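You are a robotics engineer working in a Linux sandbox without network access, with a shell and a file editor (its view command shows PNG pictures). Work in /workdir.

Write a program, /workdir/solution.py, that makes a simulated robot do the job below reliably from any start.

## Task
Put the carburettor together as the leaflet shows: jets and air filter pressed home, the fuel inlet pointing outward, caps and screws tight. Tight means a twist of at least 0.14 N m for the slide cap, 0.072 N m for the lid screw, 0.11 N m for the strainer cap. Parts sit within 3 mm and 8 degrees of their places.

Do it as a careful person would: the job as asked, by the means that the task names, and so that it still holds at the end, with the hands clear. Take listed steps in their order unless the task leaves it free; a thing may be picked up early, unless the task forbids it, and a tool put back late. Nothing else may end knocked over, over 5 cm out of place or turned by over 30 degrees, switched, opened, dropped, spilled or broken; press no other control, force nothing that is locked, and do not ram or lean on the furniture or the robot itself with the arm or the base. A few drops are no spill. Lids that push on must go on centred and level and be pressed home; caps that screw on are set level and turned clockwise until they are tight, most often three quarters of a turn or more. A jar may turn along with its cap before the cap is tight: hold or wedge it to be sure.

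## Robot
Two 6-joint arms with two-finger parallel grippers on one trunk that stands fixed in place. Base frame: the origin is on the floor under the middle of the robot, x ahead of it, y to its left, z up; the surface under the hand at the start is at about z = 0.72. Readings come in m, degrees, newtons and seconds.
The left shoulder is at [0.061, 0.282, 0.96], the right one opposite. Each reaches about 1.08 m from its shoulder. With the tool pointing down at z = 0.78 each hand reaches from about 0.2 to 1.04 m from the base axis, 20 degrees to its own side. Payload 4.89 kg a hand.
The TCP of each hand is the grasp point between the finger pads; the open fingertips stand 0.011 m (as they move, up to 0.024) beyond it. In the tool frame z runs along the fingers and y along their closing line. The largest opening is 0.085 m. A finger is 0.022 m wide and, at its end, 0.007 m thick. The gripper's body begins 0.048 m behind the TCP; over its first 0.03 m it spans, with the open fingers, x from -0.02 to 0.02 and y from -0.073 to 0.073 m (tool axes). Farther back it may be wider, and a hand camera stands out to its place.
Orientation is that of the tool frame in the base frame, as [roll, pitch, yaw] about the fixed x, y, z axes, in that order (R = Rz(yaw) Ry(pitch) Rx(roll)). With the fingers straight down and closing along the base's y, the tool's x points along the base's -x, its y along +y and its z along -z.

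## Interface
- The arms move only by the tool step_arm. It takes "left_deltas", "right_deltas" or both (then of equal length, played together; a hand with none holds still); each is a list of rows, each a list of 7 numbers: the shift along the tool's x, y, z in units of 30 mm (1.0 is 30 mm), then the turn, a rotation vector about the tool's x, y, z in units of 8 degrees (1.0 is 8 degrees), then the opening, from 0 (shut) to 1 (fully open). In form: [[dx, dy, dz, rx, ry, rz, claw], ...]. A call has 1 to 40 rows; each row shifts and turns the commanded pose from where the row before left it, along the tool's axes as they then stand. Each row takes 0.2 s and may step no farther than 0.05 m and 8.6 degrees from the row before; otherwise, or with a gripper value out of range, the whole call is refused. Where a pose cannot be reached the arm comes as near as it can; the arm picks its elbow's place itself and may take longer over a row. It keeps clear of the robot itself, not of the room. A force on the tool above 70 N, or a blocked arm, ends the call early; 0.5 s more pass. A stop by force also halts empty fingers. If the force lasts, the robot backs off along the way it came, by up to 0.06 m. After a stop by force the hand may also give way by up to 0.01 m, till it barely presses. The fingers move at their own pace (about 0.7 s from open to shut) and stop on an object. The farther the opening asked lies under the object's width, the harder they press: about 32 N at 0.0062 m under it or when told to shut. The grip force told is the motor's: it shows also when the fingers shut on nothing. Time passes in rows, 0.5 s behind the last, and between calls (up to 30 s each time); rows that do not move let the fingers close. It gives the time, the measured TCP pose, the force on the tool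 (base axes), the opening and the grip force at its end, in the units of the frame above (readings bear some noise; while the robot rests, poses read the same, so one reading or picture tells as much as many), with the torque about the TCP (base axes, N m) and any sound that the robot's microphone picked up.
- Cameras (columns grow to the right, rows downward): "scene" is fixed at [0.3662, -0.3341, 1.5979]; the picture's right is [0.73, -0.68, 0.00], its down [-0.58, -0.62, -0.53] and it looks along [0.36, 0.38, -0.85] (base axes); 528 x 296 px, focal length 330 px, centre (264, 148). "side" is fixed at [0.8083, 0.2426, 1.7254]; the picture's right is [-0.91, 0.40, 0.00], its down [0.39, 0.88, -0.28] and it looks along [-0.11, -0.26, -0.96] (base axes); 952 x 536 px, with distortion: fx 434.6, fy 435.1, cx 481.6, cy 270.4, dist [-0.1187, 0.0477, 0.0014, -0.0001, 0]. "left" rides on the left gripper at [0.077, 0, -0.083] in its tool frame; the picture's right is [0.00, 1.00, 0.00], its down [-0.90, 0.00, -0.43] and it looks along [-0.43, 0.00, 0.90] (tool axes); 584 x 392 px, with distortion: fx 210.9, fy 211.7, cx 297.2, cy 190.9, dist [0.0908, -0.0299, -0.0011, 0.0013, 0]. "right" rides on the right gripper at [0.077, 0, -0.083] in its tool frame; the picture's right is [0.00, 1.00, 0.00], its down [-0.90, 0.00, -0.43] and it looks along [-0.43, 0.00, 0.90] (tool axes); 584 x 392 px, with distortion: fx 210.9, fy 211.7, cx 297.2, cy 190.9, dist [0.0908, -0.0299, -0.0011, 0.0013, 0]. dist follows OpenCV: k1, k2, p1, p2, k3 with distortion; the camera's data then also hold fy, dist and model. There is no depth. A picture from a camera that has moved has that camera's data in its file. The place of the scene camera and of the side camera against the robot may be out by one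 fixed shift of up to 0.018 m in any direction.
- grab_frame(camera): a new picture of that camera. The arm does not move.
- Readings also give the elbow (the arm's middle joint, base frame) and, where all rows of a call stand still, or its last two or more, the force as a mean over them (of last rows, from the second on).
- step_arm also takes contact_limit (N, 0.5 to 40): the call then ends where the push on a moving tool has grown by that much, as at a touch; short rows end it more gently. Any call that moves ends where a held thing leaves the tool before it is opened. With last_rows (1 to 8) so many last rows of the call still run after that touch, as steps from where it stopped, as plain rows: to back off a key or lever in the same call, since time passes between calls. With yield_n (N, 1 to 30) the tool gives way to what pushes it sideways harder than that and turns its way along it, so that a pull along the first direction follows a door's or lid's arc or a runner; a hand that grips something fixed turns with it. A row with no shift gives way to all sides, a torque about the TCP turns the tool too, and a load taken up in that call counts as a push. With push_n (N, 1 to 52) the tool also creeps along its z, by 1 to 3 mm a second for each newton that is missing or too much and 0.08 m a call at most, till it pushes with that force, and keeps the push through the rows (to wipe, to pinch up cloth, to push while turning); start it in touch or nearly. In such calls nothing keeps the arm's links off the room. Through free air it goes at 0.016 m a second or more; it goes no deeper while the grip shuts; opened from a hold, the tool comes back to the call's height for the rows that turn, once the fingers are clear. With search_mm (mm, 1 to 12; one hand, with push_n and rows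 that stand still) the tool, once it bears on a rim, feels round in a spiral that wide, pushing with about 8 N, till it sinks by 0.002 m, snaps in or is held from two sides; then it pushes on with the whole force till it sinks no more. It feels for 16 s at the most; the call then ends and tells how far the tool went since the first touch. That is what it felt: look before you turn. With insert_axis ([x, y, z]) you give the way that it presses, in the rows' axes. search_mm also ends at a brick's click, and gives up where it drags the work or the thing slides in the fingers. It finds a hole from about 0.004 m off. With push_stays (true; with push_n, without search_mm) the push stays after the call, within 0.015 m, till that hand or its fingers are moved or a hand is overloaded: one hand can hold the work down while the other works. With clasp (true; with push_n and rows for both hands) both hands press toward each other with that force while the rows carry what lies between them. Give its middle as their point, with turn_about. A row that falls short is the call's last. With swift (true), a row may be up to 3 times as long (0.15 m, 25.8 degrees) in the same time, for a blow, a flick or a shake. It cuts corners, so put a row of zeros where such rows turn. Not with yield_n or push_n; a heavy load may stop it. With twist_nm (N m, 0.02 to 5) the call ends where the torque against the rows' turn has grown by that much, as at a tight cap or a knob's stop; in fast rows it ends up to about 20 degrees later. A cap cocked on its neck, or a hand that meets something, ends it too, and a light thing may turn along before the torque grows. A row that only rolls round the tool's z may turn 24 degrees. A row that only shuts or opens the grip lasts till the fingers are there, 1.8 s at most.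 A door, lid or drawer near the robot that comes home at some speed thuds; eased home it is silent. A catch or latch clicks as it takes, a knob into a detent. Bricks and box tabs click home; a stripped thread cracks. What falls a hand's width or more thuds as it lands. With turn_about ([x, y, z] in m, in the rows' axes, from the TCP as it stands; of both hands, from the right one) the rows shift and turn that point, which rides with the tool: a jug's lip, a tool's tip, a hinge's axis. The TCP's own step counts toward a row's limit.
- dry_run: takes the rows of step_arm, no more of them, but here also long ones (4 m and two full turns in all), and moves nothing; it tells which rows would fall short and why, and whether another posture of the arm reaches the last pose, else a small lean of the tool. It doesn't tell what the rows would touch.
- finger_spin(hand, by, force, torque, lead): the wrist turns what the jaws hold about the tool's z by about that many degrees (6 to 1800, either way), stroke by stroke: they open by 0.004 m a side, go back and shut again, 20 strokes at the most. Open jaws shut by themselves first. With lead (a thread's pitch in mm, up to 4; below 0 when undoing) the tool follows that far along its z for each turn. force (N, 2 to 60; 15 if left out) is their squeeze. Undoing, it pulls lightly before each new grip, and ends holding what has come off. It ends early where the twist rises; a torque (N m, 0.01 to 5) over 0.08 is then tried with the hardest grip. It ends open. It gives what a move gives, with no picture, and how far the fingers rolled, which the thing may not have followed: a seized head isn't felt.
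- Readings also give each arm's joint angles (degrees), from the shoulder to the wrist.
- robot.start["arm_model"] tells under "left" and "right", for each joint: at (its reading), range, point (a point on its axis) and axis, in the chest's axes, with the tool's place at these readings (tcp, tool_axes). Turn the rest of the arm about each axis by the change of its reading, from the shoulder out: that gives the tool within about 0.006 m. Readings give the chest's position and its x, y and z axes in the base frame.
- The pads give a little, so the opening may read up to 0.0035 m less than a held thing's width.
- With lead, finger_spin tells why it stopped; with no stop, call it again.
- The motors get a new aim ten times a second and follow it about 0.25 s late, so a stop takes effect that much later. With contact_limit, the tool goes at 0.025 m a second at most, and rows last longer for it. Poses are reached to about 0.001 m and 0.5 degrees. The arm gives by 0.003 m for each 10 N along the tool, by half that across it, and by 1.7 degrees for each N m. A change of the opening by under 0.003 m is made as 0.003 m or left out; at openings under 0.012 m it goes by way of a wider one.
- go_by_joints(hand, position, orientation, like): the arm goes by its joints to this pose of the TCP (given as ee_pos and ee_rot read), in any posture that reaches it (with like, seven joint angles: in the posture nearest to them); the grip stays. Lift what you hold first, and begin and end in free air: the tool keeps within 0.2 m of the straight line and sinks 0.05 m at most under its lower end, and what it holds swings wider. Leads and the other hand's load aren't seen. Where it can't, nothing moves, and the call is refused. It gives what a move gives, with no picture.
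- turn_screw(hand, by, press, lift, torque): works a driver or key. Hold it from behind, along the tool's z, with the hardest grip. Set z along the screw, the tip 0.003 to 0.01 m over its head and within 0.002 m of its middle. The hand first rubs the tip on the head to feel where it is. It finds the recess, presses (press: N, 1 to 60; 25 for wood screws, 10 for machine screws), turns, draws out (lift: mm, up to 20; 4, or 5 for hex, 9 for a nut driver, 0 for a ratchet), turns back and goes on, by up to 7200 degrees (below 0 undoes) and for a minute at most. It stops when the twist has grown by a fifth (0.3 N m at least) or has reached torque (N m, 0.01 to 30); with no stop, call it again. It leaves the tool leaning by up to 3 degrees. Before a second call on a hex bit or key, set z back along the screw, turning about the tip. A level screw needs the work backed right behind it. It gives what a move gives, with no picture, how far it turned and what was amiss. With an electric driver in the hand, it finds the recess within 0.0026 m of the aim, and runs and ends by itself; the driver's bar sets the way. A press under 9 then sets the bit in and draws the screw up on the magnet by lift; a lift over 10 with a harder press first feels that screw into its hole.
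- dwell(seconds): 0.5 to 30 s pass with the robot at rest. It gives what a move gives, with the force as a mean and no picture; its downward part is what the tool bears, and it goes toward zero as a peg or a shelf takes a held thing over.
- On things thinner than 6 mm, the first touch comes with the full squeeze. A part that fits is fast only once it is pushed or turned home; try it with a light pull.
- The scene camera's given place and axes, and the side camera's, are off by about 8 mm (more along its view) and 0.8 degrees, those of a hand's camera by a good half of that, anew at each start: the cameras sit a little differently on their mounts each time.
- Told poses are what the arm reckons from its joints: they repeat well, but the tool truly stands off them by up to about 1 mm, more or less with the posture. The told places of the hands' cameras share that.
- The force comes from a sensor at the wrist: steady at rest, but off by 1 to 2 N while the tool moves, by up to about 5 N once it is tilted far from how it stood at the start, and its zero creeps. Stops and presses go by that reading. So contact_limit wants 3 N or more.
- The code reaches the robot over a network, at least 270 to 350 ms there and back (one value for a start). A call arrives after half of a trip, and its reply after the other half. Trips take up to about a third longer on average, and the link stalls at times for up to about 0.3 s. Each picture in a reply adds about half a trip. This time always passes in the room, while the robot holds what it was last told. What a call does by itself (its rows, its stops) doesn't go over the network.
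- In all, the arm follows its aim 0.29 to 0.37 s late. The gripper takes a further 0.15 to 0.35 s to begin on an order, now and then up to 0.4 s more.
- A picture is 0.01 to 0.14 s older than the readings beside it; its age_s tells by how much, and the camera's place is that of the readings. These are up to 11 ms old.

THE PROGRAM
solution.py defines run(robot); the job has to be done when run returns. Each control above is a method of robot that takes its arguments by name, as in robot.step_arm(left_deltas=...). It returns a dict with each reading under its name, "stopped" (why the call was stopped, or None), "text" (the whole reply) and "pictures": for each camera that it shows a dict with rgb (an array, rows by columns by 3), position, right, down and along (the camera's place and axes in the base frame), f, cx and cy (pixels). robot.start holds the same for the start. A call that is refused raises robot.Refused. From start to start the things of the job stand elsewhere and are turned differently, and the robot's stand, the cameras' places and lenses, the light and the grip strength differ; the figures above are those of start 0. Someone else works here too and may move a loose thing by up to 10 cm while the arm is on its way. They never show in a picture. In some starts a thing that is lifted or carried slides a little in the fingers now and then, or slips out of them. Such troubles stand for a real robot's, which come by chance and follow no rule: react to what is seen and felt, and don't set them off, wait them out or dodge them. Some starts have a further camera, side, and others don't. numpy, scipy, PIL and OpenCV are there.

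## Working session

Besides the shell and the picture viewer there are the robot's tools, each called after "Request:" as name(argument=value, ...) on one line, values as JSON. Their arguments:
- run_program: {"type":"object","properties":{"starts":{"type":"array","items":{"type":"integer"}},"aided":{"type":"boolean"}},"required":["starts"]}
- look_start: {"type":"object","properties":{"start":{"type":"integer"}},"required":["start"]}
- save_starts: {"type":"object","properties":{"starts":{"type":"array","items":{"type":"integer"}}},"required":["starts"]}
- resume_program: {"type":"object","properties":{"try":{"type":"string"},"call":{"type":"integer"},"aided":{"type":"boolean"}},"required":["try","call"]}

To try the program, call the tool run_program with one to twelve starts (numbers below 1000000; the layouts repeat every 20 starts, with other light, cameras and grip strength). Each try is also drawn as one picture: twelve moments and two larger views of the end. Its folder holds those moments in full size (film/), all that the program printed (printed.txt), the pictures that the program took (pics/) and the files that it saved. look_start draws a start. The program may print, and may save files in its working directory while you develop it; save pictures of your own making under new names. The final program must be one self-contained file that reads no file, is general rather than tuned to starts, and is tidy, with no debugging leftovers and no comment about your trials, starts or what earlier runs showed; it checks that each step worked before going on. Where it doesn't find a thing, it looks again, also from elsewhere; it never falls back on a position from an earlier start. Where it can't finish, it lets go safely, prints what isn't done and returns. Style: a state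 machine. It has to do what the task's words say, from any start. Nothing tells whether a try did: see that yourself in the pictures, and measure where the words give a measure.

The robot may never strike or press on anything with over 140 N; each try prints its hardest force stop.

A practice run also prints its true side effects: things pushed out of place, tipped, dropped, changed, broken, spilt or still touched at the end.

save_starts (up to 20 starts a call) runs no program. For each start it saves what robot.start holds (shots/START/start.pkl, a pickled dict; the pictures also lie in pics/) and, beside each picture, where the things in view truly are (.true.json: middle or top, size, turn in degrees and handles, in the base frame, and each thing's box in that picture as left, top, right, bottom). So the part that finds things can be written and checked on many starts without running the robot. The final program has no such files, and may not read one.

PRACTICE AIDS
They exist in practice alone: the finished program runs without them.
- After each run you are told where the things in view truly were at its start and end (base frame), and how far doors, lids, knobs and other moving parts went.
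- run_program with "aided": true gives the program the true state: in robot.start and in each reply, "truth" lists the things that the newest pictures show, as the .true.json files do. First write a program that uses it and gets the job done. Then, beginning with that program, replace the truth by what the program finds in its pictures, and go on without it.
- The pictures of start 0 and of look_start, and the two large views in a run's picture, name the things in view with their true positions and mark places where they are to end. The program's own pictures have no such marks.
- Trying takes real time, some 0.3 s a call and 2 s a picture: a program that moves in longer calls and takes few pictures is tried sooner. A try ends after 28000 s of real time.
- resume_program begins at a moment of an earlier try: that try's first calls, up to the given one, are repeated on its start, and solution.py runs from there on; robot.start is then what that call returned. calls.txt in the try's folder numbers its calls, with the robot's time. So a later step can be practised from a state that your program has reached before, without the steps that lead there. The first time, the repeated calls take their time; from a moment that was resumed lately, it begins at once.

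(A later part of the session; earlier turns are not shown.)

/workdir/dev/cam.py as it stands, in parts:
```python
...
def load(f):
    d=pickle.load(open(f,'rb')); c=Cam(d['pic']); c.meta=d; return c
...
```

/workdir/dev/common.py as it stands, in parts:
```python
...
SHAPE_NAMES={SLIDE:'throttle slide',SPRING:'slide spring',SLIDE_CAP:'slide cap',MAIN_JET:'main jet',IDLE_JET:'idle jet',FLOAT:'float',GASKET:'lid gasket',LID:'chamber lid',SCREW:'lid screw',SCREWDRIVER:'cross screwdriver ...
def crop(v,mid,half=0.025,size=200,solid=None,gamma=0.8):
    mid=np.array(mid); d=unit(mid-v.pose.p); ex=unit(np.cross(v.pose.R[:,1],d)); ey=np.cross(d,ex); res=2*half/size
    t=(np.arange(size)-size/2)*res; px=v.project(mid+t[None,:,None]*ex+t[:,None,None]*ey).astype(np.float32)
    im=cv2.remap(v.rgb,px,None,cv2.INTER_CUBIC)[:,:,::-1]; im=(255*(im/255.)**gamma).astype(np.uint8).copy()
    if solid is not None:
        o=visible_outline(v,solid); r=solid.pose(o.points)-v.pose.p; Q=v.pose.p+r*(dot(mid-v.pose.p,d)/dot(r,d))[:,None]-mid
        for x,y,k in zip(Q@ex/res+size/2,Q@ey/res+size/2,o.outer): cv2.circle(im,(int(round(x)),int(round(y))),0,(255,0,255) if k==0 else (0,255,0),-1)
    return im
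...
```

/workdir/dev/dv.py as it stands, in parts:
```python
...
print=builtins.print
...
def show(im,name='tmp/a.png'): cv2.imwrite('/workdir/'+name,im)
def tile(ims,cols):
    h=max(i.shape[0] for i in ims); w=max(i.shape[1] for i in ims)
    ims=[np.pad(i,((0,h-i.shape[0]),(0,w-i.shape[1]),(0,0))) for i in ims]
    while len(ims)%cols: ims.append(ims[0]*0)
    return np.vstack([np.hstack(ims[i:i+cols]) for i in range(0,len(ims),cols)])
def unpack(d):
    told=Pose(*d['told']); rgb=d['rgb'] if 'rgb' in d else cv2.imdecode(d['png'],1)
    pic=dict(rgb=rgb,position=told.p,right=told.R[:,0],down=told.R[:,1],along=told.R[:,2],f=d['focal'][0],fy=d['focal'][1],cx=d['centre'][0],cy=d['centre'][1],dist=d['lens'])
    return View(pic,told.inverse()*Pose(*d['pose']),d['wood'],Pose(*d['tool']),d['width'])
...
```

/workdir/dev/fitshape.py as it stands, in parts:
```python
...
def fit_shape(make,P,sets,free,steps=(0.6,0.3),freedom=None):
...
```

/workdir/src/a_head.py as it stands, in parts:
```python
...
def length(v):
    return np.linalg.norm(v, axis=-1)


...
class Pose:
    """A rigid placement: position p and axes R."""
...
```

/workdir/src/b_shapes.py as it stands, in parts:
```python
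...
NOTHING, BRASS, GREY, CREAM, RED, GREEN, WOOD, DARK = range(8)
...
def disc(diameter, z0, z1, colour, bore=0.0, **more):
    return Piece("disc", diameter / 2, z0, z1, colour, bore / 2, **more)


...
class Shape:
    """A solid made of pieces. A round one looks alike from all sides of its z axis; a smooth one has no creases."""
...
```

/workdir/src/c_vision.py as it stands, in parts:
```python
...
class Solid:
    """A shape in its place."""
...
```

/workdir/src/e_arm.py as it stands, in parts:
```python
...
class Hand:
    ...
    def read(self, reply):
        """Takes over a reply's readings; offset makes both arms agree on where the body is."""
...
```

```bash
cd /workdir && sed -n 24,346p runs/038_start27/log.txt | grep -vE "^[0-9]+ (carry|choose|pick|release|press_home|align|insert) |approach|grip |^ +\[" | cut -c1-125
```

```text
95 locate throttle slide  t=224 real=251
   102: locate 3 0.42 0.80 0.57  | err [-0.8 -0.1 -0.6] tilt 0/0
   108: pre-grasp 0.93 0.34  | err [-0.9  0.1 -0.9] tilt 0/0
   118: held 2 0.83 [-0.7 -0.6 -0. ]mm [ 0.8 -0.9 -0. ]deg  | err [-0.6 -0.4 -0.2] tilt 1/0
   124: lowered False [-0.19  0.55 59.93] [-0.4  0.   1.1] 
   132: touch 0.10 0.10 [ 0.  -0.3  1. ] 
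   TRUE throttle slide [ 0.8  0.3 59.9] 8.0 0 [42. 78.]
134 locate spring  t=362 real=303
   141: locate 3 0.29 0.80 0.56  | err [-0.6  0.1 -0.4] tilt 0/0
   146: pre-grasp 0.73 0.43  | err [-1.   0.2 -0.3] tilt 0/0
   156: held 2 0.65 [-1.  -0.9  0.3]mm [-0.8  0.8  0. ]deg  | err [-1.   0.1 -0.5] tilt 1/1
   162: lowered False [-0.04 -0.22 63.97] [0.1 0.3 1.4] 
   168: touch -0.50 -0.50 [-0.2 -0.2  1.6] 
   TRUE slide spring [ 0.8  0.3 71.9] 114.0 0 [56. 88.]
170 locate slide cap  t=469 real=348
   177: locate 3 0.51 0.71 0.65  | err [-0.8  0.1 -0.6] tilt 0/0
   181: pre-grasp 0.57 0.39  | err [-0.7  0.2 -0.9] tilt 0/0
   191: held 2 0.61 [-0.4 -0.3  0.8]mm [-0.   0.1  0. ]deg  | err [-1.2 -0.  -0.5] tilt 0/0
   194: lowered True [-0.11  0.   80.14] [ 0.1 -0.1  1.1] 
   195: searched [-0.11 -0.   80.14] [-0.2  0.3  1.2] 
195 screw_on slide cap  t=547 real=386
   196: stroke False [ 0.51 -0.04 79.54] [-0.5 -0.6  3.4] 0.04 
   203: stroke False [ 0.47  0.1  78.54] [-0.7 -0.3  3.2] 0.02 
   209: stroke False [ 0.57 -0.36 77.74] [-0.9  0.   4.4] 0.05 
   215: stroke True [ 0.63  0.76 77.04] [-0.6 -0.5  1.4] -0.13 
   216: twist 0.19 80.93 
   217: twist 0.22 80.93 
   224: touch -0.30 -0.30 [ 0.  -0.4  1.9] 
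   TRUE slide cap [ 0.8  0.3 88.9] -73.0 0 [ 78. 100.]
226 locate main jet  t=638 real=435
   233: locate 3 0.32 0.72 0.48  | err [-1.6 -0.  -0.4] tilt 84/84
   237: pre-grasp 0.76 0.57  | err [-2.1  0.2 -0.4] tilt 84/84
241 set_aside main jet  t=683 real=453
245 locate main jet  t=695 real=458
   252: locate 3 0.30 0.80 1.12  | err [-0.7  0.5 -0.8] tilt 84/84
   258: pre-grasp 0.84 0.51  | err [-0.9  0.1 -1.1] tilt 84/84
263 hand_over main jet  t=739 real=473
   269: passing 2 0.83 [-1.1 -1.5  0.1]mm [ 0.1 -0.1  0. ]deg  | err [-1.5  0.4 -0. ] tilt 43/43
   275: taker False [-0.54 -0.03  0.44] 
   289: held 2 0.62 [ 0.6 -1.3 -0.9]mm [ 0.  -0.1 -0. ]deg  | err [-1.4  0.9 -0.7] tilt 0/0
   293: lowered False [ 14.08 -33.87  46.11] [ 0.7  0.1 -0.2] 
   299: touch 1.30 0.40 [-0.8  1.1  2.3] 
   TRUE main jet [ 14.8 -33.7  60.9] -152.0 0 [42. 79.]
301 locate idle jet  t=841 real=515
   309: locate 3 0.36 0.85 0.43  | err [-0.8  0.  -0.1] tilt 91/90
   315: pre-grasp 0.87 0.51  | err [-0.5 -0.  -0.5] tilt 91/90
320 hand_over idle jet  t=895 real=536
   326: passing 2 0.88 [-0.2 -0.3 -0.4]mm [ 2.8 -0.  -0.1]deg  | err [-0.6 -0.4 -0.4] tilt 43/42
   332: taker False [-0.47  0.32  0.5 ] 
   343: held 2 0.76 [-0.2 -0.8 -0.1]mm [-0.  0. -0.]deg  | err [-0.8  0.1 -1.6] tilt 0/1
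   349: lowered True [-14.2  -34.77  63.24] [0.8 0.4 0. ] 
   350: searched [-14.13 -34.1   50.03] [0.8 0.5 0.8] 
   356: touch 1.40 0.20 [-1.6  1.5  3.2] 
   TRUE idle jet [-13.2 -33.7  64.9] -163.0 0 [50. 79.]
358 locate float  t=990 real=582
   365: locate 3 0.29 0.59 0.24  | err [-0.5 -0.2 -1.6] tilt 0/0
   369: pre-grasp 0.67 0.73  | err [ 0.1 -0.1 -2. ] tilt 1/0
   380: held 2 0.56 [ 0.3 -0.7  1.4]mm [-1.9 -1.9 -0. ]deg  | err [-1.   0.4  0.2] tilt 3/0
   383: lowered True [ 0.63 53.95 63.48] [0.8 0.3 1. ] 
   384: searched [-0.67 55.81 63.38] [ -3.7 -12.    5.9] 
   390: touch -0.70 -0.70 [0.3 0.2 1.2] 
   TRUE float [-0.2 54.3 56.9] -10.0 0 [40. 74.]
392 locate gasket  t=1108 real=637
   399: locate 3 0.80 0.94 0.32  | err [-0.5 -0.2 -0.7] tilt 0/0
   404: pre-grasp 1.00 0.51  | err [-1.  -0.  -0.8] tilt 0/0
   414: held 2 0.71 [ 0.1 -1.1  0.1]mm [-0.5 -0.2 -0.1]deg  | err [-1.   0.2 -0.6] tilt 1/2
   420: lowered False [ 0.05 54.02 78.35] [-0.1 -0.6  2.8] 
   TRUE lid gasket [-0.2 54.3 74.9] -92.0 0 [74. 75.]
423 inspect gasket  t=1191 real=675
   430: seated 3 0.77  | err [-0.  -0.1 -0.8] tilt 1/0
   430: off 1.69 [-0.4  0.1  0.1]mm [-0.9 -0.  -2.3]deg 
430 locate lid  t=1211 real=682
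   436: locate 3 0.38 0.74 0.37  | err [-0.4  0.2  0.3] tilt 0/0
   443: pre-grasp 0.76 0.93  | err [0.4 0.4 0.7] tilt 0/0
   456: held 2 0.76 [ 1.3 -1.2 -0.7]mm [ 0.4 -0.3  0.3]deg  | err [-0.   0.6 -0.1] tilt 0/1
   462: lowered True [-0.13 54.18 76.93] [-0.7  1.6 -1.6] 
   463: searched [-0.33 53.49 74.6 ] [ 4.5 -0.6  6. ] 
   471: touch 0.10 0.10 [0.8 0.3 0.9] 
   TRUE chamber lid [-0.2 58.3 90.9] -91.0 0 [ 75. 107.]
473 inspect lid  t=1339 real=758
   480: seated 3 0.65  | err [-0.4  0.1 -0.1] tilt 1/0
   480: off 1.31 [-0.9  0.   0.1]mm [-0.8  0.2 -1.1]deg 
480 locate near lid screw  t=1359 real=767
   486: locate 3 0.35 0.74 0.91  | err [-0.4  0.3  0.2] tilt 80/80
   491: pre-grasp 0.80 0.50  | err [-0.8  0.2  0. ] tilt 80/80
496 set_aside near lid screw  t=1404 real=790
500 locate near lid screw  t=1413 real=794
   507: locate 3 0.36 0.70 1.64  | err [-0.9  0.5  0.3] tilt 80/80
   510: pre-grasp 0.64 0.40  | err [-0.9  0.3  0. ] tilt 80/80
515 hand_over near lid screw  t=1449 real=810
   521: passing 2 0.77 [ 0.2 -0.3  0.5]mm [-1.2  0.  -0.1]deg  | err [-0.7 -0.2 -0.2] tilt 39/39
   527: taker False [0.6  0.19 0.16] 
   541: held 2 0.63 [ 0.3 -0.8 -0.1]mm [-0.  0. -0.]deg  | err [ 0.5 -1.   0.4] tilt 0/2
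   547: lowered True [-29.89  54.84  73.73] [ 0.  -0.3  1.6] 
   548: searched [-30.15  53.93  71.13] [-0.4 -0.7  1.8] 
   553: touch -0.00 -0.00 [0.  0.  1.9] 
   TRUE lid screw [-30.2  54.3  79.9] 118.0 0 [71. 89.]
   TRUE lid screw [ 57.8 373.3   2.9] 51.0 80 [-4. 11.]
555 locate far lid screw  t=1554 real=877
   564: locate 3 0.35 0.71 0.80  | err [-0.3 -0.3  0.3] tilt 80/80
   570: pre-grasp 0.87 0.60  | err [ 0.1 -0.4 -0.1] tilt 80/80
574 hand_over far lid screw  t=1604 real=903
   582: passing 2 0.66 [-1.  -1.9  1.2]mm [-10.1  -0.   -0. ]deg  | err [-1.3  0.   0.5] tilt 30/33
   585: taker False [0.25 0.83 0.08] 
   596: held 2 0.55 [ 0.2 -0.6  0.2]mm [-0.  0. -0.]deg  | err [ 0.1 -1.3  1.2] tilt 0/4
   602: lowered True [30.04 54.11 76.25] [0.3 0.2 1.3] 
   603: searched [28.43 54.02 71.65] [ 0.4 -0.5  2.2] 
   609: touch -0.10 -0.10 [0.4 0.1 1.8] 
   TRUE lid screw [-30.2  54.3  79.9] 118.0 0 [71. 89.]
   TRUE lid screw [29.8 54.3 79.9] -177.0 0 [71. 89.]
611 locate screwdriver  t=1715 real=987
   618: locate 3 0.24 0.64 0.65  | err [-1.1  1.2 -3.6] tilt 86/0
   624: pre-grasp 0.73 0.95  | err [-0.5  0.5 -3.3] tilt 86/0
628 hand_over screwdriver  t=1762 real=1006
   636: passing 2 0.72 [ 0.6 -1.4  0.4]mm [ 0.  0. -0.]deg  | err [-1.   2.8 -2.1] tilt 43/44
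   640: taker False [-0.27  0.33  0.03] 
   653: held 2 0.65 [ 0.1 -0.2 -0.1]mm [0.2 0.1 0. ]deg  | err [ 1.5  3.4 -0.2] tilt 0/86
654 drive screwdriver  t=1838 real=1043
   662: twist 0.02 250.35 
   663: twist 0.06 250.35 
   664: twist 0.16 250.45 
   665: twist 0.19 250.45 
   TRUE lid screw [-30.2  54.3  75.9] 84.0 0 [67. 85.]
   TRUE lid screw [29.8 54.3 79.9] -177.0 0 [71. 89.]
   674: touch -4.10 -4.10 [ 0.2 -0.4  1.1] 
   683: held 2 0.63 [ 0.7  1.9 -0.1]mm [ 0.8 -0.3  0. ]deg  | err [ 2.   3.  -0.5] tilt 1/87
684 drive screwdriver  t=2031 real=1185
   692: twist 0.08 250.06 
   693: twist 0.08 250.06 
   694: twist 0.13 250.06 
   695: twist 0.17 250.06 
   696: twist 0.24 250.06 
   TRUE lid screw [-30.2  54.3  75.9] 84.0 0 [67. 85.]
   TRUE lid screw [29.8 54.3 75.9] 149.0 0 [67. 85.]
   705: touch -4.20 -4.20 [-0.6  0.2  1.3] 
706 put_back screwdriver  t=2203 real=1349
   716: passing 2 0.72 [-4.1  1.8 -0.4]mm [ 0.7  0.6 -0.6]deg  | err [-1.3  3.5 -2.1] tilt 44/42
   719: taker False [-0.23  0.51  0.68] 
729 locate screwdriver  t=2268 real=1385
   736: locate 3 0.24 0.64 0.76  | err [-1.4  1.7 -3.8] tilt 86/0
736 locate strainer  t=2286 real=1393
   744: locate 3 0.38 0.76 1.08  | err [-0.5 -0.2 -0.1] tilt 0/0
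   751: pre-grasp 0.69 0.50  | err [-0.1 -0.1 -0.4] tilt 0/0
   761: held 2 0.80 [ 1.1 -1.  -1.3]mm [-0.7 -0.7 -0. ]deg  | err [ 0.1  0.7 -0.7] tilt 1/0
   767: lowered False [-0.1  54.11 94.72] [ 1.5  0.1 -0.3] 
   774: touch -0.20 -0.20 [1.6 0.1 1.4] 
   TRUE fuel strainer [ -0.2  54.3 103.9] -100.0 0 [ 94. 114.]
776 locate strainer cap  t=2397 real=1442
   783: locate 3 0.53 0.64 0.59  | err [-0.6 -0.1 -0.6] tilt 0/0
   790: pre-grasp 0.53 0.97  | err [-0.7 -0.2 -1.5] tilt 0/0
   801: held 2 0.61 [ 2.8 -2.5 -1.2]mm [-4. -4.  0.]deg  | err [ 0.8 -0.  -0.9] tilt 6/0
   807: lowered False [  0.33  53.94 101.71] [ 4.1 -2.8  0. ] 
807 screw_on strainer cap  t=2499 real=1489
   808: stroke False [  0.24  55.59 100.21] [2.6 5.2 2.4] -0.02 
   814: stroke False [ 0.35 55.47 99.51] [1.7 2.7 3.5] -0.01 
   822: stroke False [ 0.18 54.99 98.51] [1.1 3.2 3.2] 0.02 
   829: stroke True [-0.06 55.06 97.81] [ 2.2 -0.3  0.7] -0.10 
   830: twist 0.14 105.65 
   831: twist 0.16 105.65 
   838: touch -0.40 -0.40 [ 2.  -0.3  1.4] 
   TRUE strainer cap [  0.8  54.3 108.9] -84.0 0 [ 99. 118.]
840 locate air filter  t=2594 real=1563
   848: locate 3 0.37 0.63 0.44  | err [-0.6  0.1 -0.9] tilt 0/0
   855: pre-grasp 0.72 1.50  | err [-1.1  0.1 -2.3] tilt 0/0
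   868: held 2 0.49 [ 0.2  0.3 -0.8]mm [ 0.2 -0.1 -0. ]deg  | err [-0.8  1.  -1.6] tilt 0/0
   873: lowered False [-52.24  -0.45  63.4 ] [ 0.1 -0.3 -0.9] 
   879: touch 1.20 -0.00 [-0.7 -0.4  2.5] 
   TRUE air filter [-51.2   0.3  82.9] -141.0 0 [ 62. 105.]
881 finish   t=2709 real=1612
The carburettor is together.
END 882 None real=1614
```

```bash
cd /workdir && sed -n 196,243p runs/038_start25/log.txt | cut -c1-170; echo; sed -n 188,226p runs/038_start26/log.txt | cut -c1-170
```

```text
   510: seated 3 0.62  | err [0.6 0.4 0.9] tilt 0/0
   510: off 1.16 [-0.9 -0.2  0.7]mm [-0.2 -0.3  0.2]deg 
510 choose lid  t=1444 real=781
510 locate near lid screw  t=1444 real=781
   516: locate 3 0.45 0.71 0.21  | err [0.2 0.2 0.6] tilt 80/80
516 pick near lid screw  t=1466 real=790
   516: grip left passing 16.00 1.51 0.00 True 
   523: pre-grasp 0.88 0.36  | err [-0.   0.1  0.3] tilt 80/80
   524: approach True -0.57 
528 carry near lid screw  t=1495 real=803
528 hand_over near lid screw  t=1495 real=803
   534: passing 2 0.75 [0.2 0.1 0.7]mm [-2.   0.  -0.2]deg  | err [-0.2 -0.1 -0. ] tilt 38/37
   538: taker False [-0.3  -0.44 -1.04] 
543 align near lid screw  t=1538 real=823
   550: held 2 0.61 [ 0.8  0.5 -0.8]mm [ 0.  -0.1 -0. ]deg  | err [ 0.4  0.4 -2.3] tilt 0/0
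551 insert near lid screw  t=1571 real=848
   556: lowered True [-30.16  54.16  72.99] [-0.3  0.2  1.5] 
      [557 step_arm] the right tool went since the first touch: [-0.0011, -0.0001, -0.0038] | stopped in row 6 (right hand): it sank and bears again, or is held from two 
   557: searched [-31.    53.71  69.29] [ 0.  -0.2  0.8] 
557 release near lid screw  t=1585 real=864
559 press_home near lid screw  t=1589 real=867
   562: touch -0.30 -0.30 [0.1 0.  1.8] 
   TRUE lid screw [-31.2  53.5  79.6] 146.0 0 [71. 89.]
   TRUE lid screw [ 25.8 370.5   2.6] 62.0 80 [-4. 11.]
564 choose near lid screw  t=1598 real=872
564 locate far lid screw  t=1598 real=872
   572: locate 3 0.39 0.66 0.25  | err [ 0.1 -0.3  0.7] tilt 80/80
572 pick far lid screw  t=1624 real=884
   572: grip left passing 16.00 1.22 0.00 True 
   578: pre-grasp 0.60 0.48  | err [ 0.2 -0.5  0.3] tilt 80/80
   579: approach True -0.56 
583 carry far lid screw  t=1646 real=895
583 hand_over far lid screw  t=1646 real=895
   590: passing 2 0.62 [0.  1.  0.8]mm [-1.7  0.  -0.2]deg  | err [-0.4  0.5  0.3] tilt 39/41
   596: taker False [-0.09 -0.1  -0.78] 
601 align far lid screw  t=1698 real=920
   611: held 2 0.78 [ 2.3 -0.  -0.4]mm [ 3.5 -6.1  0. ]deg  | err [ 0.3 -0.5 -1. ] tilt 7/1
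   616: held 2 0.71 [ 2.7 -1.   1.8]mm [ 1.2 -4.4  0. ]deg  | err [1.2 0.  0.8] tilt 5/7
align: no clear way for the left arm
616 recover far lid screw  t=1745 real=952
618 carry far lid screw  t=1750 real=954
618 align far lid screw  t=1750 real=954
align: no clear way for the left arm
618 recover far lid screw  t=1750 real=955
620 carry far lid screw  t=1754 real=956
620 set_aside far lid screw  t=1754 real=956
set_aside: no clear way for the left arm
620 recover far lid screw  t=1754 real=957

492 carry near lid screw  t=1320 real=727
492 set_aside near lid screw  t=1320 real=727
496 locate near lid screw  t=1329 real=732
   503: locate 3 0.31 0.63 2.02  | err [0.5 0.1 0.8] tilt 80/80
503 pick near lid screw  t=1351 real=741
   503: grip left passing 16.00 1.11 0.00 True 
   506: pre-grasp 0.67 0.56  | err [ 0.1 -0.1  0.4] tilt 80/80
   507: approach True -0.37 
pick: the fingers shut to 0.0 mm, not on the near lid screw
512 recover near lid screw  t=1374 real=754
514 locate near lid screw  t=1376 real=755
   521: locate 3 0.29 0.71 7.58  | err [ 0.5 -0.2  0.6] tilt 80/80
521 pick near lid screw  t=1399 real=765
   521: grip left passing 16.00 1.45 0.00 True 
   524: pre-grasp 0.68 0.69  | err [-0.1 -0.2  0.3] tilt 80/80
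   525: approach True -0.37 
529 carry near lid screw  t=1420 real=775
529 hand_over near lid screw  t=1420 real=775
   533: passing 1 0.70 [-0.2  0.5  0. ]mm [-0. -0. -0.]deg  | err [-0.4 -1.  -0.5] tilt 40/41
hand_over: the near lid screw does not show in the fingers
533 recover near lid screw  t=1436 real=786
535 carry near lid screw  t=1441 real=788
535 hand_over near lid screw  t=1441 real=788
   539: passing 1 0.62 [0.  0.  0.1]mm [0. 0. 0.]deg  | err [-0.2 -0.6 -0.4] tilt 40/41
hand_over: the near lid screw does not show in the fingers
539 recover near lid screw  t=1454 real=798
541 carry near lid screw  t=1459 real=799
541 set_aside near lid screw  t=1459 real=799
547 locate near lid screw  t=1475 real=807
   554: locate 3 0.34 0.67 13.68  | err [0.8 0.1 0.6] tilt 80/80
554 pick near lid screw  t=1495 real=815
   554: grip left passing 16.00 1.51 0.00 True 
   560: pre-grasp 0.70 0.46  | err [ 1.  -0.3  0.3] tilt 80/80
   561: approach True -0.57 
565 carry near lid screw  t=1521 real=826
565 hand_over near lid screw  t=1521 real=826
   569: passing 1 0.65 [ 0.1 -0.1  0.1]mm [0. 0. 0.]deg  | err [-0.5 -0.5 -0.9] tilt 40/39
hand_over: the near lid screw does not show in the fingers
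569 recover near lid screw  t=1532 real=836
```

```bash
cd /workdir && sed -n '88,108p;226,296p' runs/038_start29/log.txt | cut -c1-190
```

```text
253 carry main jet  t=704 real=473
253 set_aside main jet  t=704 real=473
260 locate main jet  t=721 real=479
   267: locate 3 0.36 0.63 1.43  | err [0.4 0.7 0.1] tilt 84/84
267 pick main jet  t=739 real=486
   267: grip right passing 17.30 0.31 0.00 True 
   270: pre-grasp 0.79 0.24  | err [0.5 0.4 0.1] tilt 84/84
   271: approach True -0.76 
      [275 step_arm] stopped in row 6 (right hand): the held thing left the tool; the commanded pose is now the measured one
pick: the main jet did not come up
275 recover main jet  t=759 real=493
277 locate main jet  t=762 real=494
   288: locate 3 0.37 0.72 7.20  | err [ 0.7 -0.   0.2] tilt 84/84
288 pick main jet  t=788 real=503
   288: grip right passing 17.30 0.31 0.00 True 
   291: pre-grasp 0.79 0.44  | err [ 0.5 -0.2 -0.1] tilt 84/84
   292: approach True -0.76 
296 carry main jet  t=810 real=511
296 hand_over main jet  t=810 real=511
   302: passing 2 0.78 [-0.3 -0.8 -0.6]mm [ 1.2 -0.  -0. ]deg  | err [ 0.2  0.3 -0.5] tilt 41/42
   308: taker False [-0.05  0.04  0.16] 
   TRUE lid screw [-30.   54.1  79.1] 148.0 0 [71. 89.]
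591 choose near lid screw  t=1620 real=916
591 locate far lid screw  t=1620 real=916
   598: locate 3 0.32 0.65 6.07  | err [-0.   1.   0.4] tilt 82/80
598 pick far lid screw  t=1644 real=927
pick: there is no room to take the far lid screw
599 recover far lid screw  t=1651 real=930
601 locate far lid screw  t=1655 real=931
   607: locate 3 0.31 0.69 1.08  | err [-0.2  0.6  0.9] tilt 81/80
607 pick far lid screw  t=1673 real=941
   608: grip left rough 30.30 3.69 14.80 True 
   614: pre-grasp 0.63 0.29  | err [-0.4  0.7  0.7] tilt 80/80
   615: approach True -1.81 
619 carry far lid screw  t=1704 real=955
619 set_aside far lid screw  t=1704 real=955
623 locate far lid screw  t=1713 real=961
   630: locate 3 0.18 0.58 2.05  | err [0.1 0.1 0.8] tilt 80/80
630 pick far lid screw  t=1730 real=969
   630: grip left passing 16.00 2.06 0.00 True 
   634: pre-grasp 0.67 0.42  | err [ 0.  -0.3  0.5] tilt 80/80
   635: approach True -0.86 
639 carry far lid screw  t=1756 real=981
639 hand_over far lid screw  t=1756 real=981
   646: passing 2 0.70 [0.1 0.4 0.5]mm [0.1 0.  0. ]deg  | err [ 1.2  1.  -0.4] tilt 41/39
   652: taker False [-0.06 -0.27 -0.04] 
658 align far lid screw  t=1806 real=1006
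   666: held 2 0.62 [-0.8 -0.7 -0.5]mm [ 1.  -1.7  0. ]deg  | err [-0.7 -0.1 -1.2] tilt 2/1
667 insert far lid screw  t=1842 real=1032
   672: lowered True [29.97 53.4  69.95] [-1.7 -0.6  2.4] 
      [673 step_arm] the right tool went since the first touch: [-0.0002, -0.0002, 0.0] | stopped in row 6 (right hand): it sank and bears again, or is held from two sides; the commanded pos
   673: searched [30.08 53.56 69.93] [-1.2 -0.1  3.2] 
673 release far lid screw  t=1854 real=1042
675 press_home far lid screw  t=1858 real=1045
   678: touch 0.10 0.10 [-1.3 -0.8  2.3] 
   TRUE lid screw [30.  54.1 79.1] 106.0 0 [71. 89.]
   TRUE lid screw [-30.   54.1  79.1] 148.0 0 [71. 89.]
680 choose far lid screw  t=1867 real=1050
680 locate screwdriver  t=1867 real=1050
   687: locate 3 0.17 0.64 0.21  | err [-0.3  1.4 -2.9] tilt 87/0
687 pick screwdriver  t=1888 real=1058
   687: grip right passing 44.00 0.18 0.00 False 
   693: pre-grasp 0.75 0.91  | err [ 0.4  0.8 -3. ] tilt 86/0
   694: approach False -0.55 
697 carry screwdriver  t=1916 real=1069
697 hand_over screwdriver  t=1916 real=1069
   707: passing 2 0.69 [ 0.4 -0.2 -1.1]mm [ 0.5 -0.  -0. ]deg  | err [-0.1  2.9 -2.2] tilt 43/44
   713: taker False [0.3  0.16 0.01] 
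718 align screwdriver  t=1972 real=1098
   726: held 2 0.63 [ 0.  -1.1 -0.1]mm [-0.1 -0.1 -0. ]deg  | err [ 3.3  3.3 -0. ] tilt 0/86
727 drive screwdriver  t=2002 real=1116
      [732 turn_screw] turned: 655.0
      [733 turn_screw] turned: 0.0 | stopped: the bit has found no recess
   TRUE lid screw [30.  54.1 79.1] 106.0 0 [71. 89.]
   TRUE lid screw [-30.   54.1  78.1] 117.0 0 [70. 88.]
drive: the near lid screw did not tighten: the bit has found no recess
735 recover screwdriver  t=2130 real=1237
737 carry screwdriver  t=2133 real=1238
737 align screwdriver  t=2133 real=1238
   742: held 2 0.62 [ 0.9 -0.4 -0.4]mm [-0.1 -0.4 -0. ]deg  | err [2.2 3.7 0.3] tilt 1/87
743 drive screwdriver  t=2155 real=1252
      [748 turn_screw] turned: 798.0
      [749 turn_screw] turned: 278.0 | stopped: the twist has grown
   750: twist 0.02 250.75 
   751: twist 0.12 250.75 
   752: twist 0.13 250.85 
   753: twist 0.19 250.85 
   TRUE lid screw [30.  54.1 79.1] 106.0 0 [71. 89.]
   TRUE lid screw [-30.   54.1  75.1] 120.0 0 [67. 85.]
   761: touch -4.10 -4.10 [-1.7 -0.4  2.9] 
762 carry screwdriver  t=2262 real=1354
762 align screwdriver  t=2262 real=1354
```

```bash
cd /workdir && python3 - <<'E'
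import cv2,numpy as np
fs=['038_start25/n0611_held','038_start25/n0616_held','038_start27/n0801_held','038_start27/n0380_held','038_start27/n0596_held','038_start28/n0438_locate failed']
ims=[cv2.resize(cv2.imread(f'runs/{f}.png'),None,fx=1.6,fy=1.6,interpolation=cv2.INTER_NEAREST)[:,:704] for f in fs]
cv2.imwrite('tmp/a.png',np.vstack([np.hstack(ims[i:i+2]) for i in (0,2,4)]))
E
```

```text
(no output)
```

View /workdir/tmp/a.png

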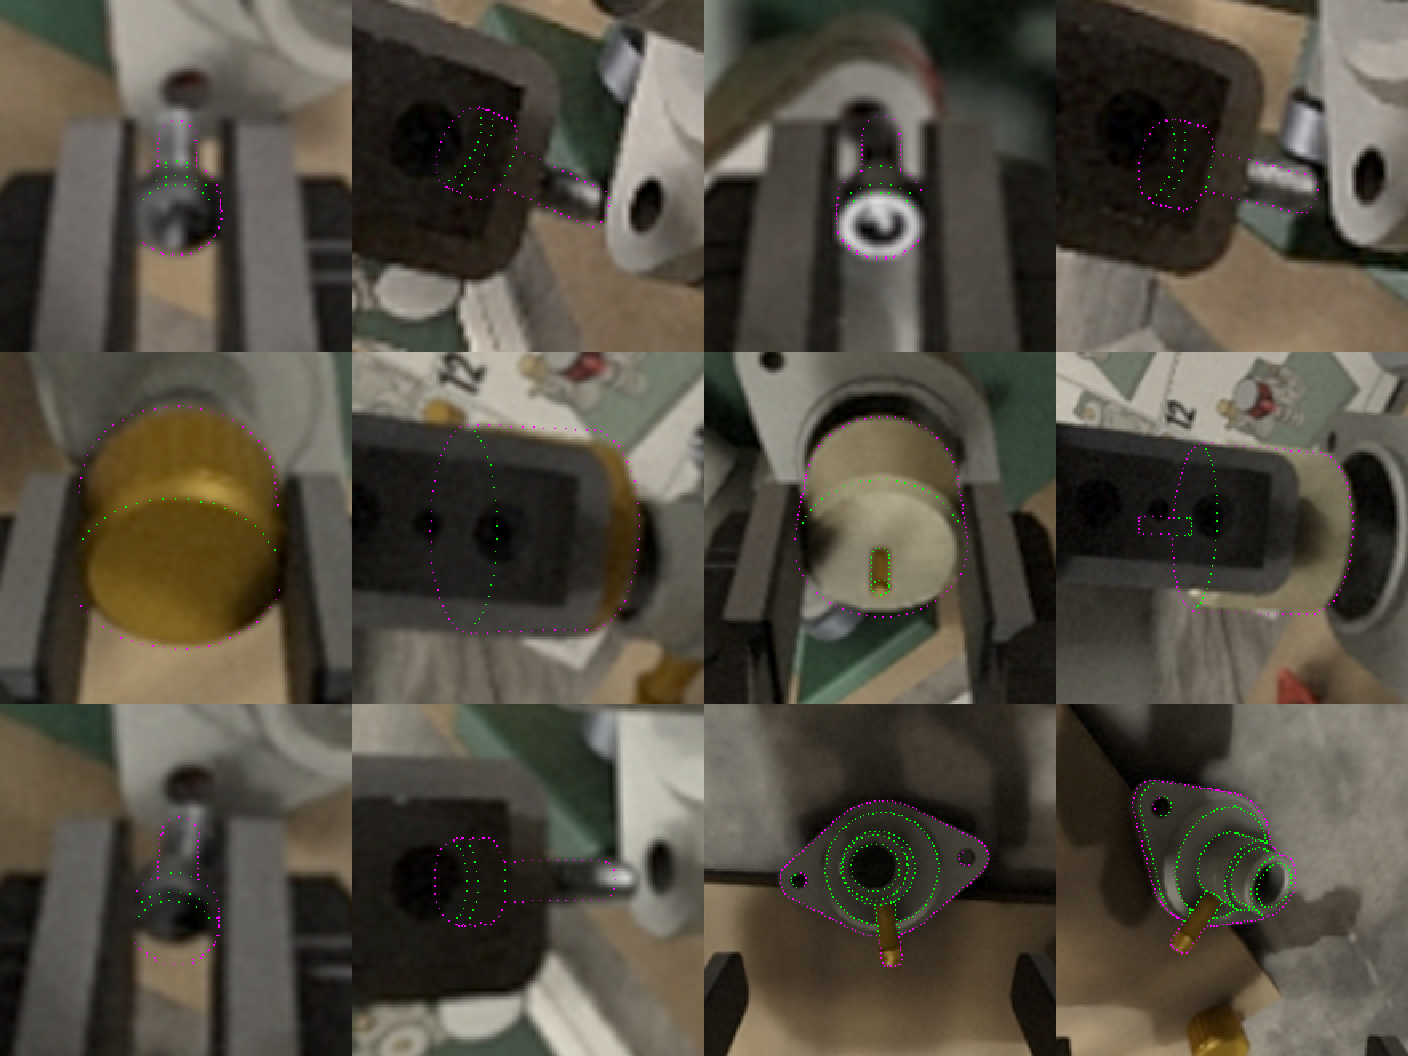

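```bash
cd /workdir && cat >> dev/dv.py <<'E'
def load_note(f):
    """(views, solid, truth, frozen job) of a note file, without building a job."""
    n=pickle.load(open(f,'rb')); shape=[k for k,v in SHAPE_NAMES.items() if v==n['shape']][0]
    return [unpack(v) for v in n['views']],Solid(shape,Pose(*n['pose'])),n.get('truth'),n['job']
def notes(kind,name=None,runs='03[8-9]*'):
    out=[]
    for f in sorted(glob.glob(f'/workdir/runs/{runs}/n*_{kind}.pkl')):
        if name is None or pickle.load(open(f,'rb'))['shape']==name: out.append(f)
    return out
E
cat > tmp/t.py <<'E'
exec(open('/workdir/dev/dv.py').read())
rows=[]
for name in ['strainer cap','slide cap','air filter','float','fuel strainer']:
    ims=[]
    for f in notes('locate',name)[-2:]:
        v,s,_,_=load_note(f); ims+=[crop(x,s.middle,s.shape.reach*1.15,260,None,0.7) for x in v[:2]]
    for f in notes('held',name)[-1:]:
        v,s,_,_=load_note(f); ims+=[crop(x,s.middle,s.shape.reach*1.15,260,None,0.7) for x in v]
    rows+=ims[:6]+[ims[0]*0]*(6-len(ims))
show(tile(rows,6))
E
python3 tmp/t.py
```

```text
(no output)
```

View /workdir/tmp/a.png

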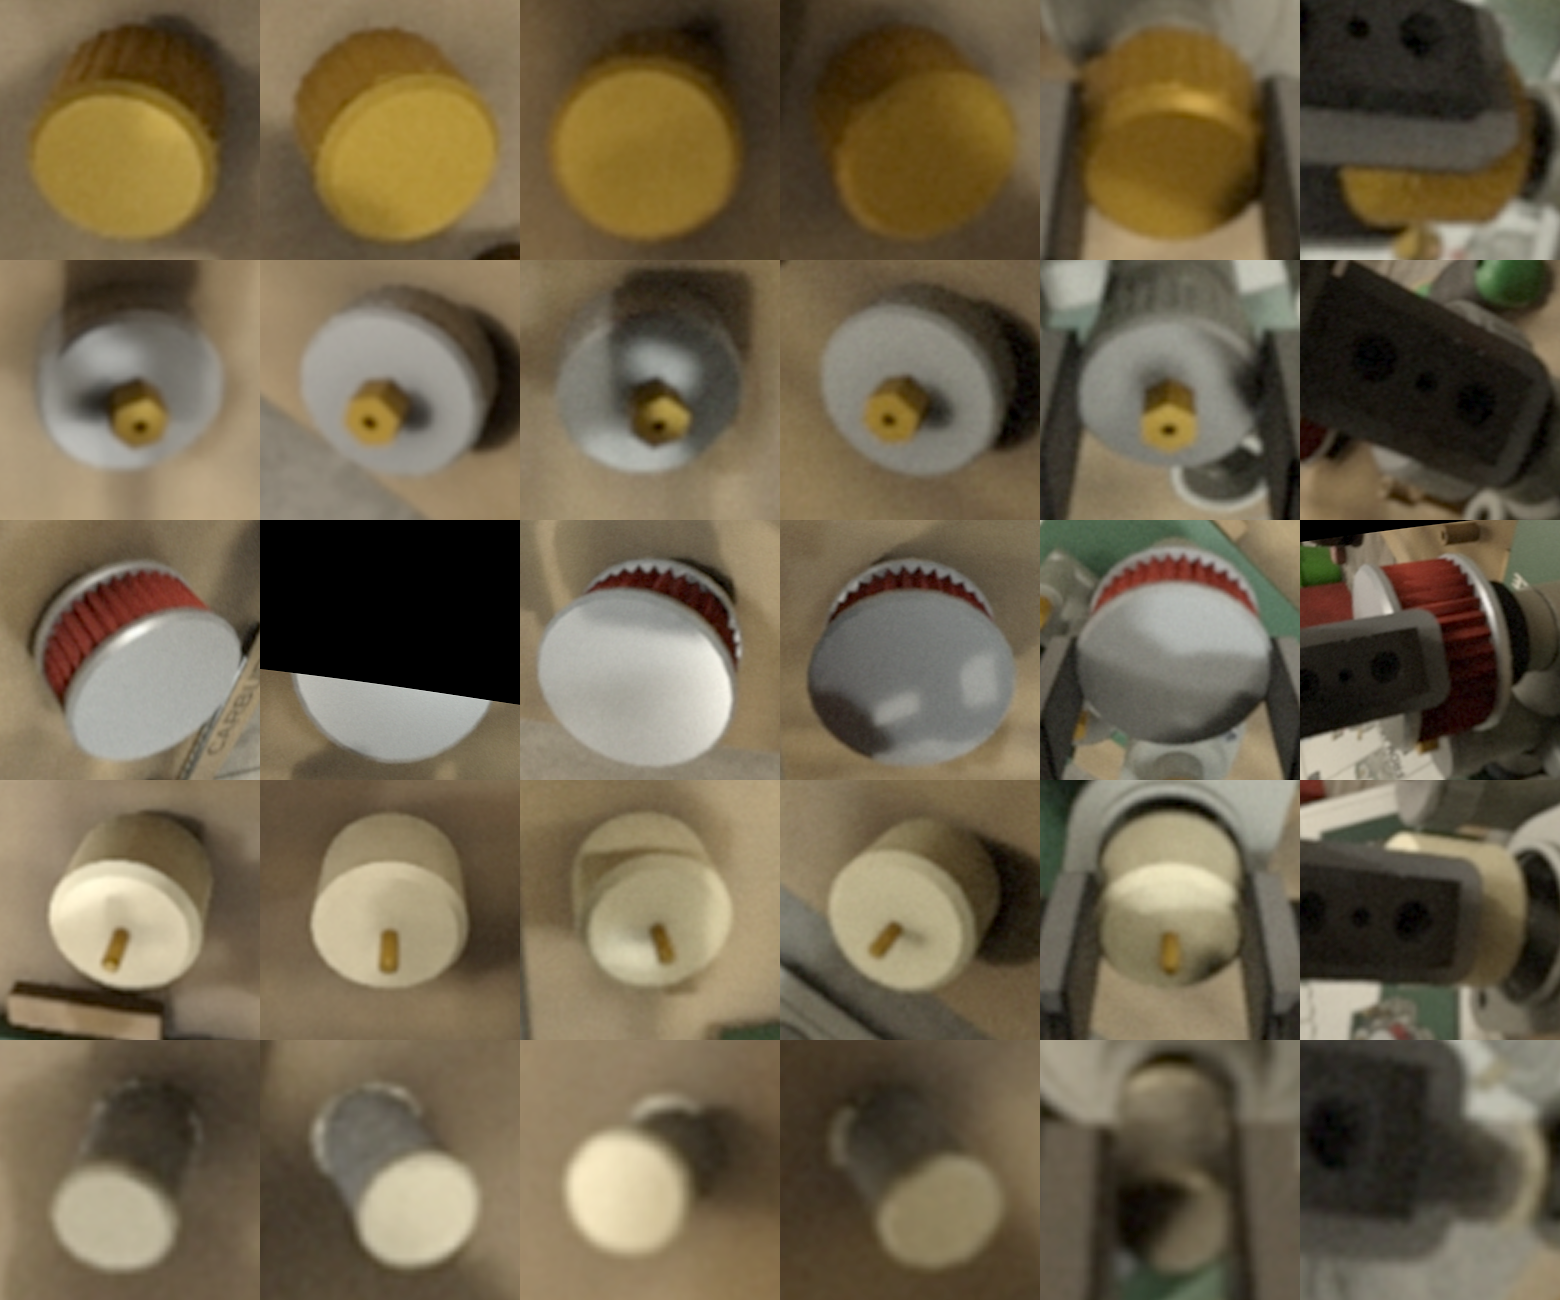

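```bash
cd /workdir && cat > tmp/fit.py <<'E'
exec(open('/workdir/dev/dv.py').read()); exec(open('/workdir/dev/fitshape.py').read())
M={
'strainer cap':(lambda d,h,b:Shape(disc(d,0,h,BRASS,bore=19,bore_span=(-1,16),mouths=(0,),bevel=b)),dict(d=26,h=19,b=1.3)),
'slide cap':(lambda d,h,b,n,t:Shape(disc(d,0,h,GREY,bore=25,bore_span=(-1,11),mouths=(0,),bevel=b),disc(n,h,t,BRASS)),dict(d=34,h=13.5,b=1.5,n=8.8,t=22)),
'float':(lambda d,h,b,n,t:Shape(disc(d,0,h,CREAM,bevel=b),disc(n,h,t,BRASS)),dict(d=30,h=25,b=2,n=3,t=34)),
'air filter':(lambda d,z1,z2,z3,t,r,b:Shape(disc(34,0,z1,DARK),disc(d,z1,z2,GREY,bevel=b),disc(r,z2,z3,RED),disc(d,z3,t,GREY,bevel=b)),dict(d=56,z1=14,z2=17,z3=40,t=43,r=53,b=.7)),
'fuel strainer':(lambda d,m,e,t:Shape(disc(d,0,e,CREAM,bevel=.4),disc(m,e,t-e,GREY),disc(d,t-e,t,CREAM,bevel=.4)),dict(d=12,m=11,e=2,t=20)),
'throttle slide':(lambda d,h,o,b:Shape(disc(d,0,h,BRASS,bore=o,bore_span=(14,99),bevel=b)),dict(d=19,h=36,o=12.2,b=1)),
'slide spring':(lambda d,h,o,b:Shape(disc(d,0,h,GREY,bore=o,mouths=(0,1),bevel=b)),dict(d=11,h=32,o=8.5,b=.5)),
'main jet':(lambda s,z,d,t,b:Shape(disc(s,0,z,BRASS,bevel=1),disc(d,z,t,BRASS,bevel=b)),dict(s=5.3,z=23,d=11,t=37,b=1)),
'idle jet':(lambda s,z,d,t,b:Shape(disc(s,0,z,BRASS,bevel=.7),disc(d,z,t,BRASS,bevel=b)),dict(s=4,z=16,d=8,t=29,b=.7)),
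}
for name in sys.argv[1:]:
    make,P=M[name]; sets=[]
    for f in notes('locate',name,'03[6-8]*')[-6:]:
        v,s,t,j=load_note(f)
        if t and length(s.middle-t[name][-1]['centre'])>0.004: continue
        sets.append((v,s.pose,[]))
    print(name,len(sets))
    fit_shape(make,P,sets,list(P),(0.5,0.25),np.r_[1e-3,1e-3,3e-5,2e-4,2e-4,.02])
E
(python3 tmp/fit.py 'strainer cap' 'slide cap' 'float' 'air filter' > tmp/f1.txt 2>&1 &) ; python3 tmp/fit.py 'fuel strainer' 'throttle slide' 'slide spring' 'main jet' 'idle jet' > tmp/f2.txt 2>&1; sleep 45; cat tmp/f1.txt tmp/f2.txt | sed 's/np.float64//g'
```

```text
strainer cap 3
share [(0.65), (0.68), (0.65)] 321.7
{'d': 26, 'h': 18.5, 'b': 1.3} 326.0
share [(0.7), (0.68), (0.71)] 327.5
{'d': 26, 'h': 18.5, 'b': 1.3} 327.5
slide cap 5
share [(0.7), (0.72), (0.7), (0.69), (0.71)] 840.7
{'d': 34, 'h': 13.5, 'b': 1.0, 'n': 9.8, 't': 22} 867.3
share [(0.64), (0.7), (0.72), (0.64), (0.66)] 868.2
{'d': 34, 'h': 13.5, 'b': 1.0, 'n': 10.05, 't': 21.75} 870.5
float 5
share [(0.61), (0.57), (0.6), (0.63), (0.66)] 646.7
{'d': 30, 'h': 24.0, 'b': 0.0, 'n': 3, 't': 34} 759.3
share [(0.68), (0.54), (0.67), (0.66), (0.65)] 759.6
{'d': 29.75, 'h': 23.5, 'b': 0.0, 'n': 2.75, 't': 34.25} 784.3
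air filter 6
share [(0.43), (0.49), (0.57), (0.58), (0.41), (0.49)] 1246.8
{'d': 55.5, 'z1': 14, 'z2': 18.0, 'z3': 40, 't': 42.5, 'r': 53, 'b': -0.8} 1418.7
share [(0.4), (0.53), (0.54), (0.53), (0.48), (0.51)] 1426.3
{'d': 55.0, 'z1': 13.75, 'z2': 17.5, 'z3': 40, 't': 41.0, 'r': 53, 'b': -1.55} 1581.1
fuel strainer 4
share [(0.75), (0.79), (0.74), (0.78)] 334.1
{'d': 12.5, 'm': 12.5, 'e': 2, 't': 20} 384.5
share [(0.61), (0.56), (0.56), (0.62)] 376.5
{'d': 12.5, 'm': 12.25, 'e': 2, 't': 19.75} 381.6
throttle slide 6
share [(0.83), (0.87), (0.83), (0.81), (0.85), (0.86)] 911.0
{'d': 19, 'h': 36, 'o': 11.7, 'b': -0.5} 953.3
share [(0.68), (0.69), (0.68), (0.72), (0.69), (0.7)] 950.5
{'d': 18.75, 'h': 35.75, 'o': 11.95, 'b': -0.5} 978.3
slide spring 5
share [(0.79), (0.82), (0.81), (0.74), (0.75)] 454.4
{'d': 11.5, 'h': 31.5, 'o': 8.5, 'b': -0.5} 501.3
share [(0.63), (0.63), (0.7), (0.68), (0.62)] 498.2
{'d': 11.25, 'h': 31.5, 'o': 8.25, 'b': -0.5} 505.7
main jet 6
share [(0.78), (0.78), (0.8), (0.71), (0.67), (0.68)] 590.0
{'s': 6.3, 'z': 23.5, 'd': 11, 't': 37, 'b': 0.0} 616.9
share [(0.59), (0.57), (0.63), (0.56), (0.5), (0.58)] 615.1
{'s': 5.55, 'z': 23.5, 'd': 11, 't': 36.5, 'b': 0.0} 629.7
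idle jet 6
share [(0.82), (0.88), (0.84), (0.71), (0.69), (0.69)] 493.7
{'s': 4, 'z': 16, 'd': 8.5, 't': 29, 'b': -0.3} 509.5
share [(0.65), (0.7), (0.72), (0.55), (0.64), (0.5)] 505.2
{'s': 4, 'z': 16, 'd': 8.25, 't': 28.5, 'b': -0.3} 521.2
```

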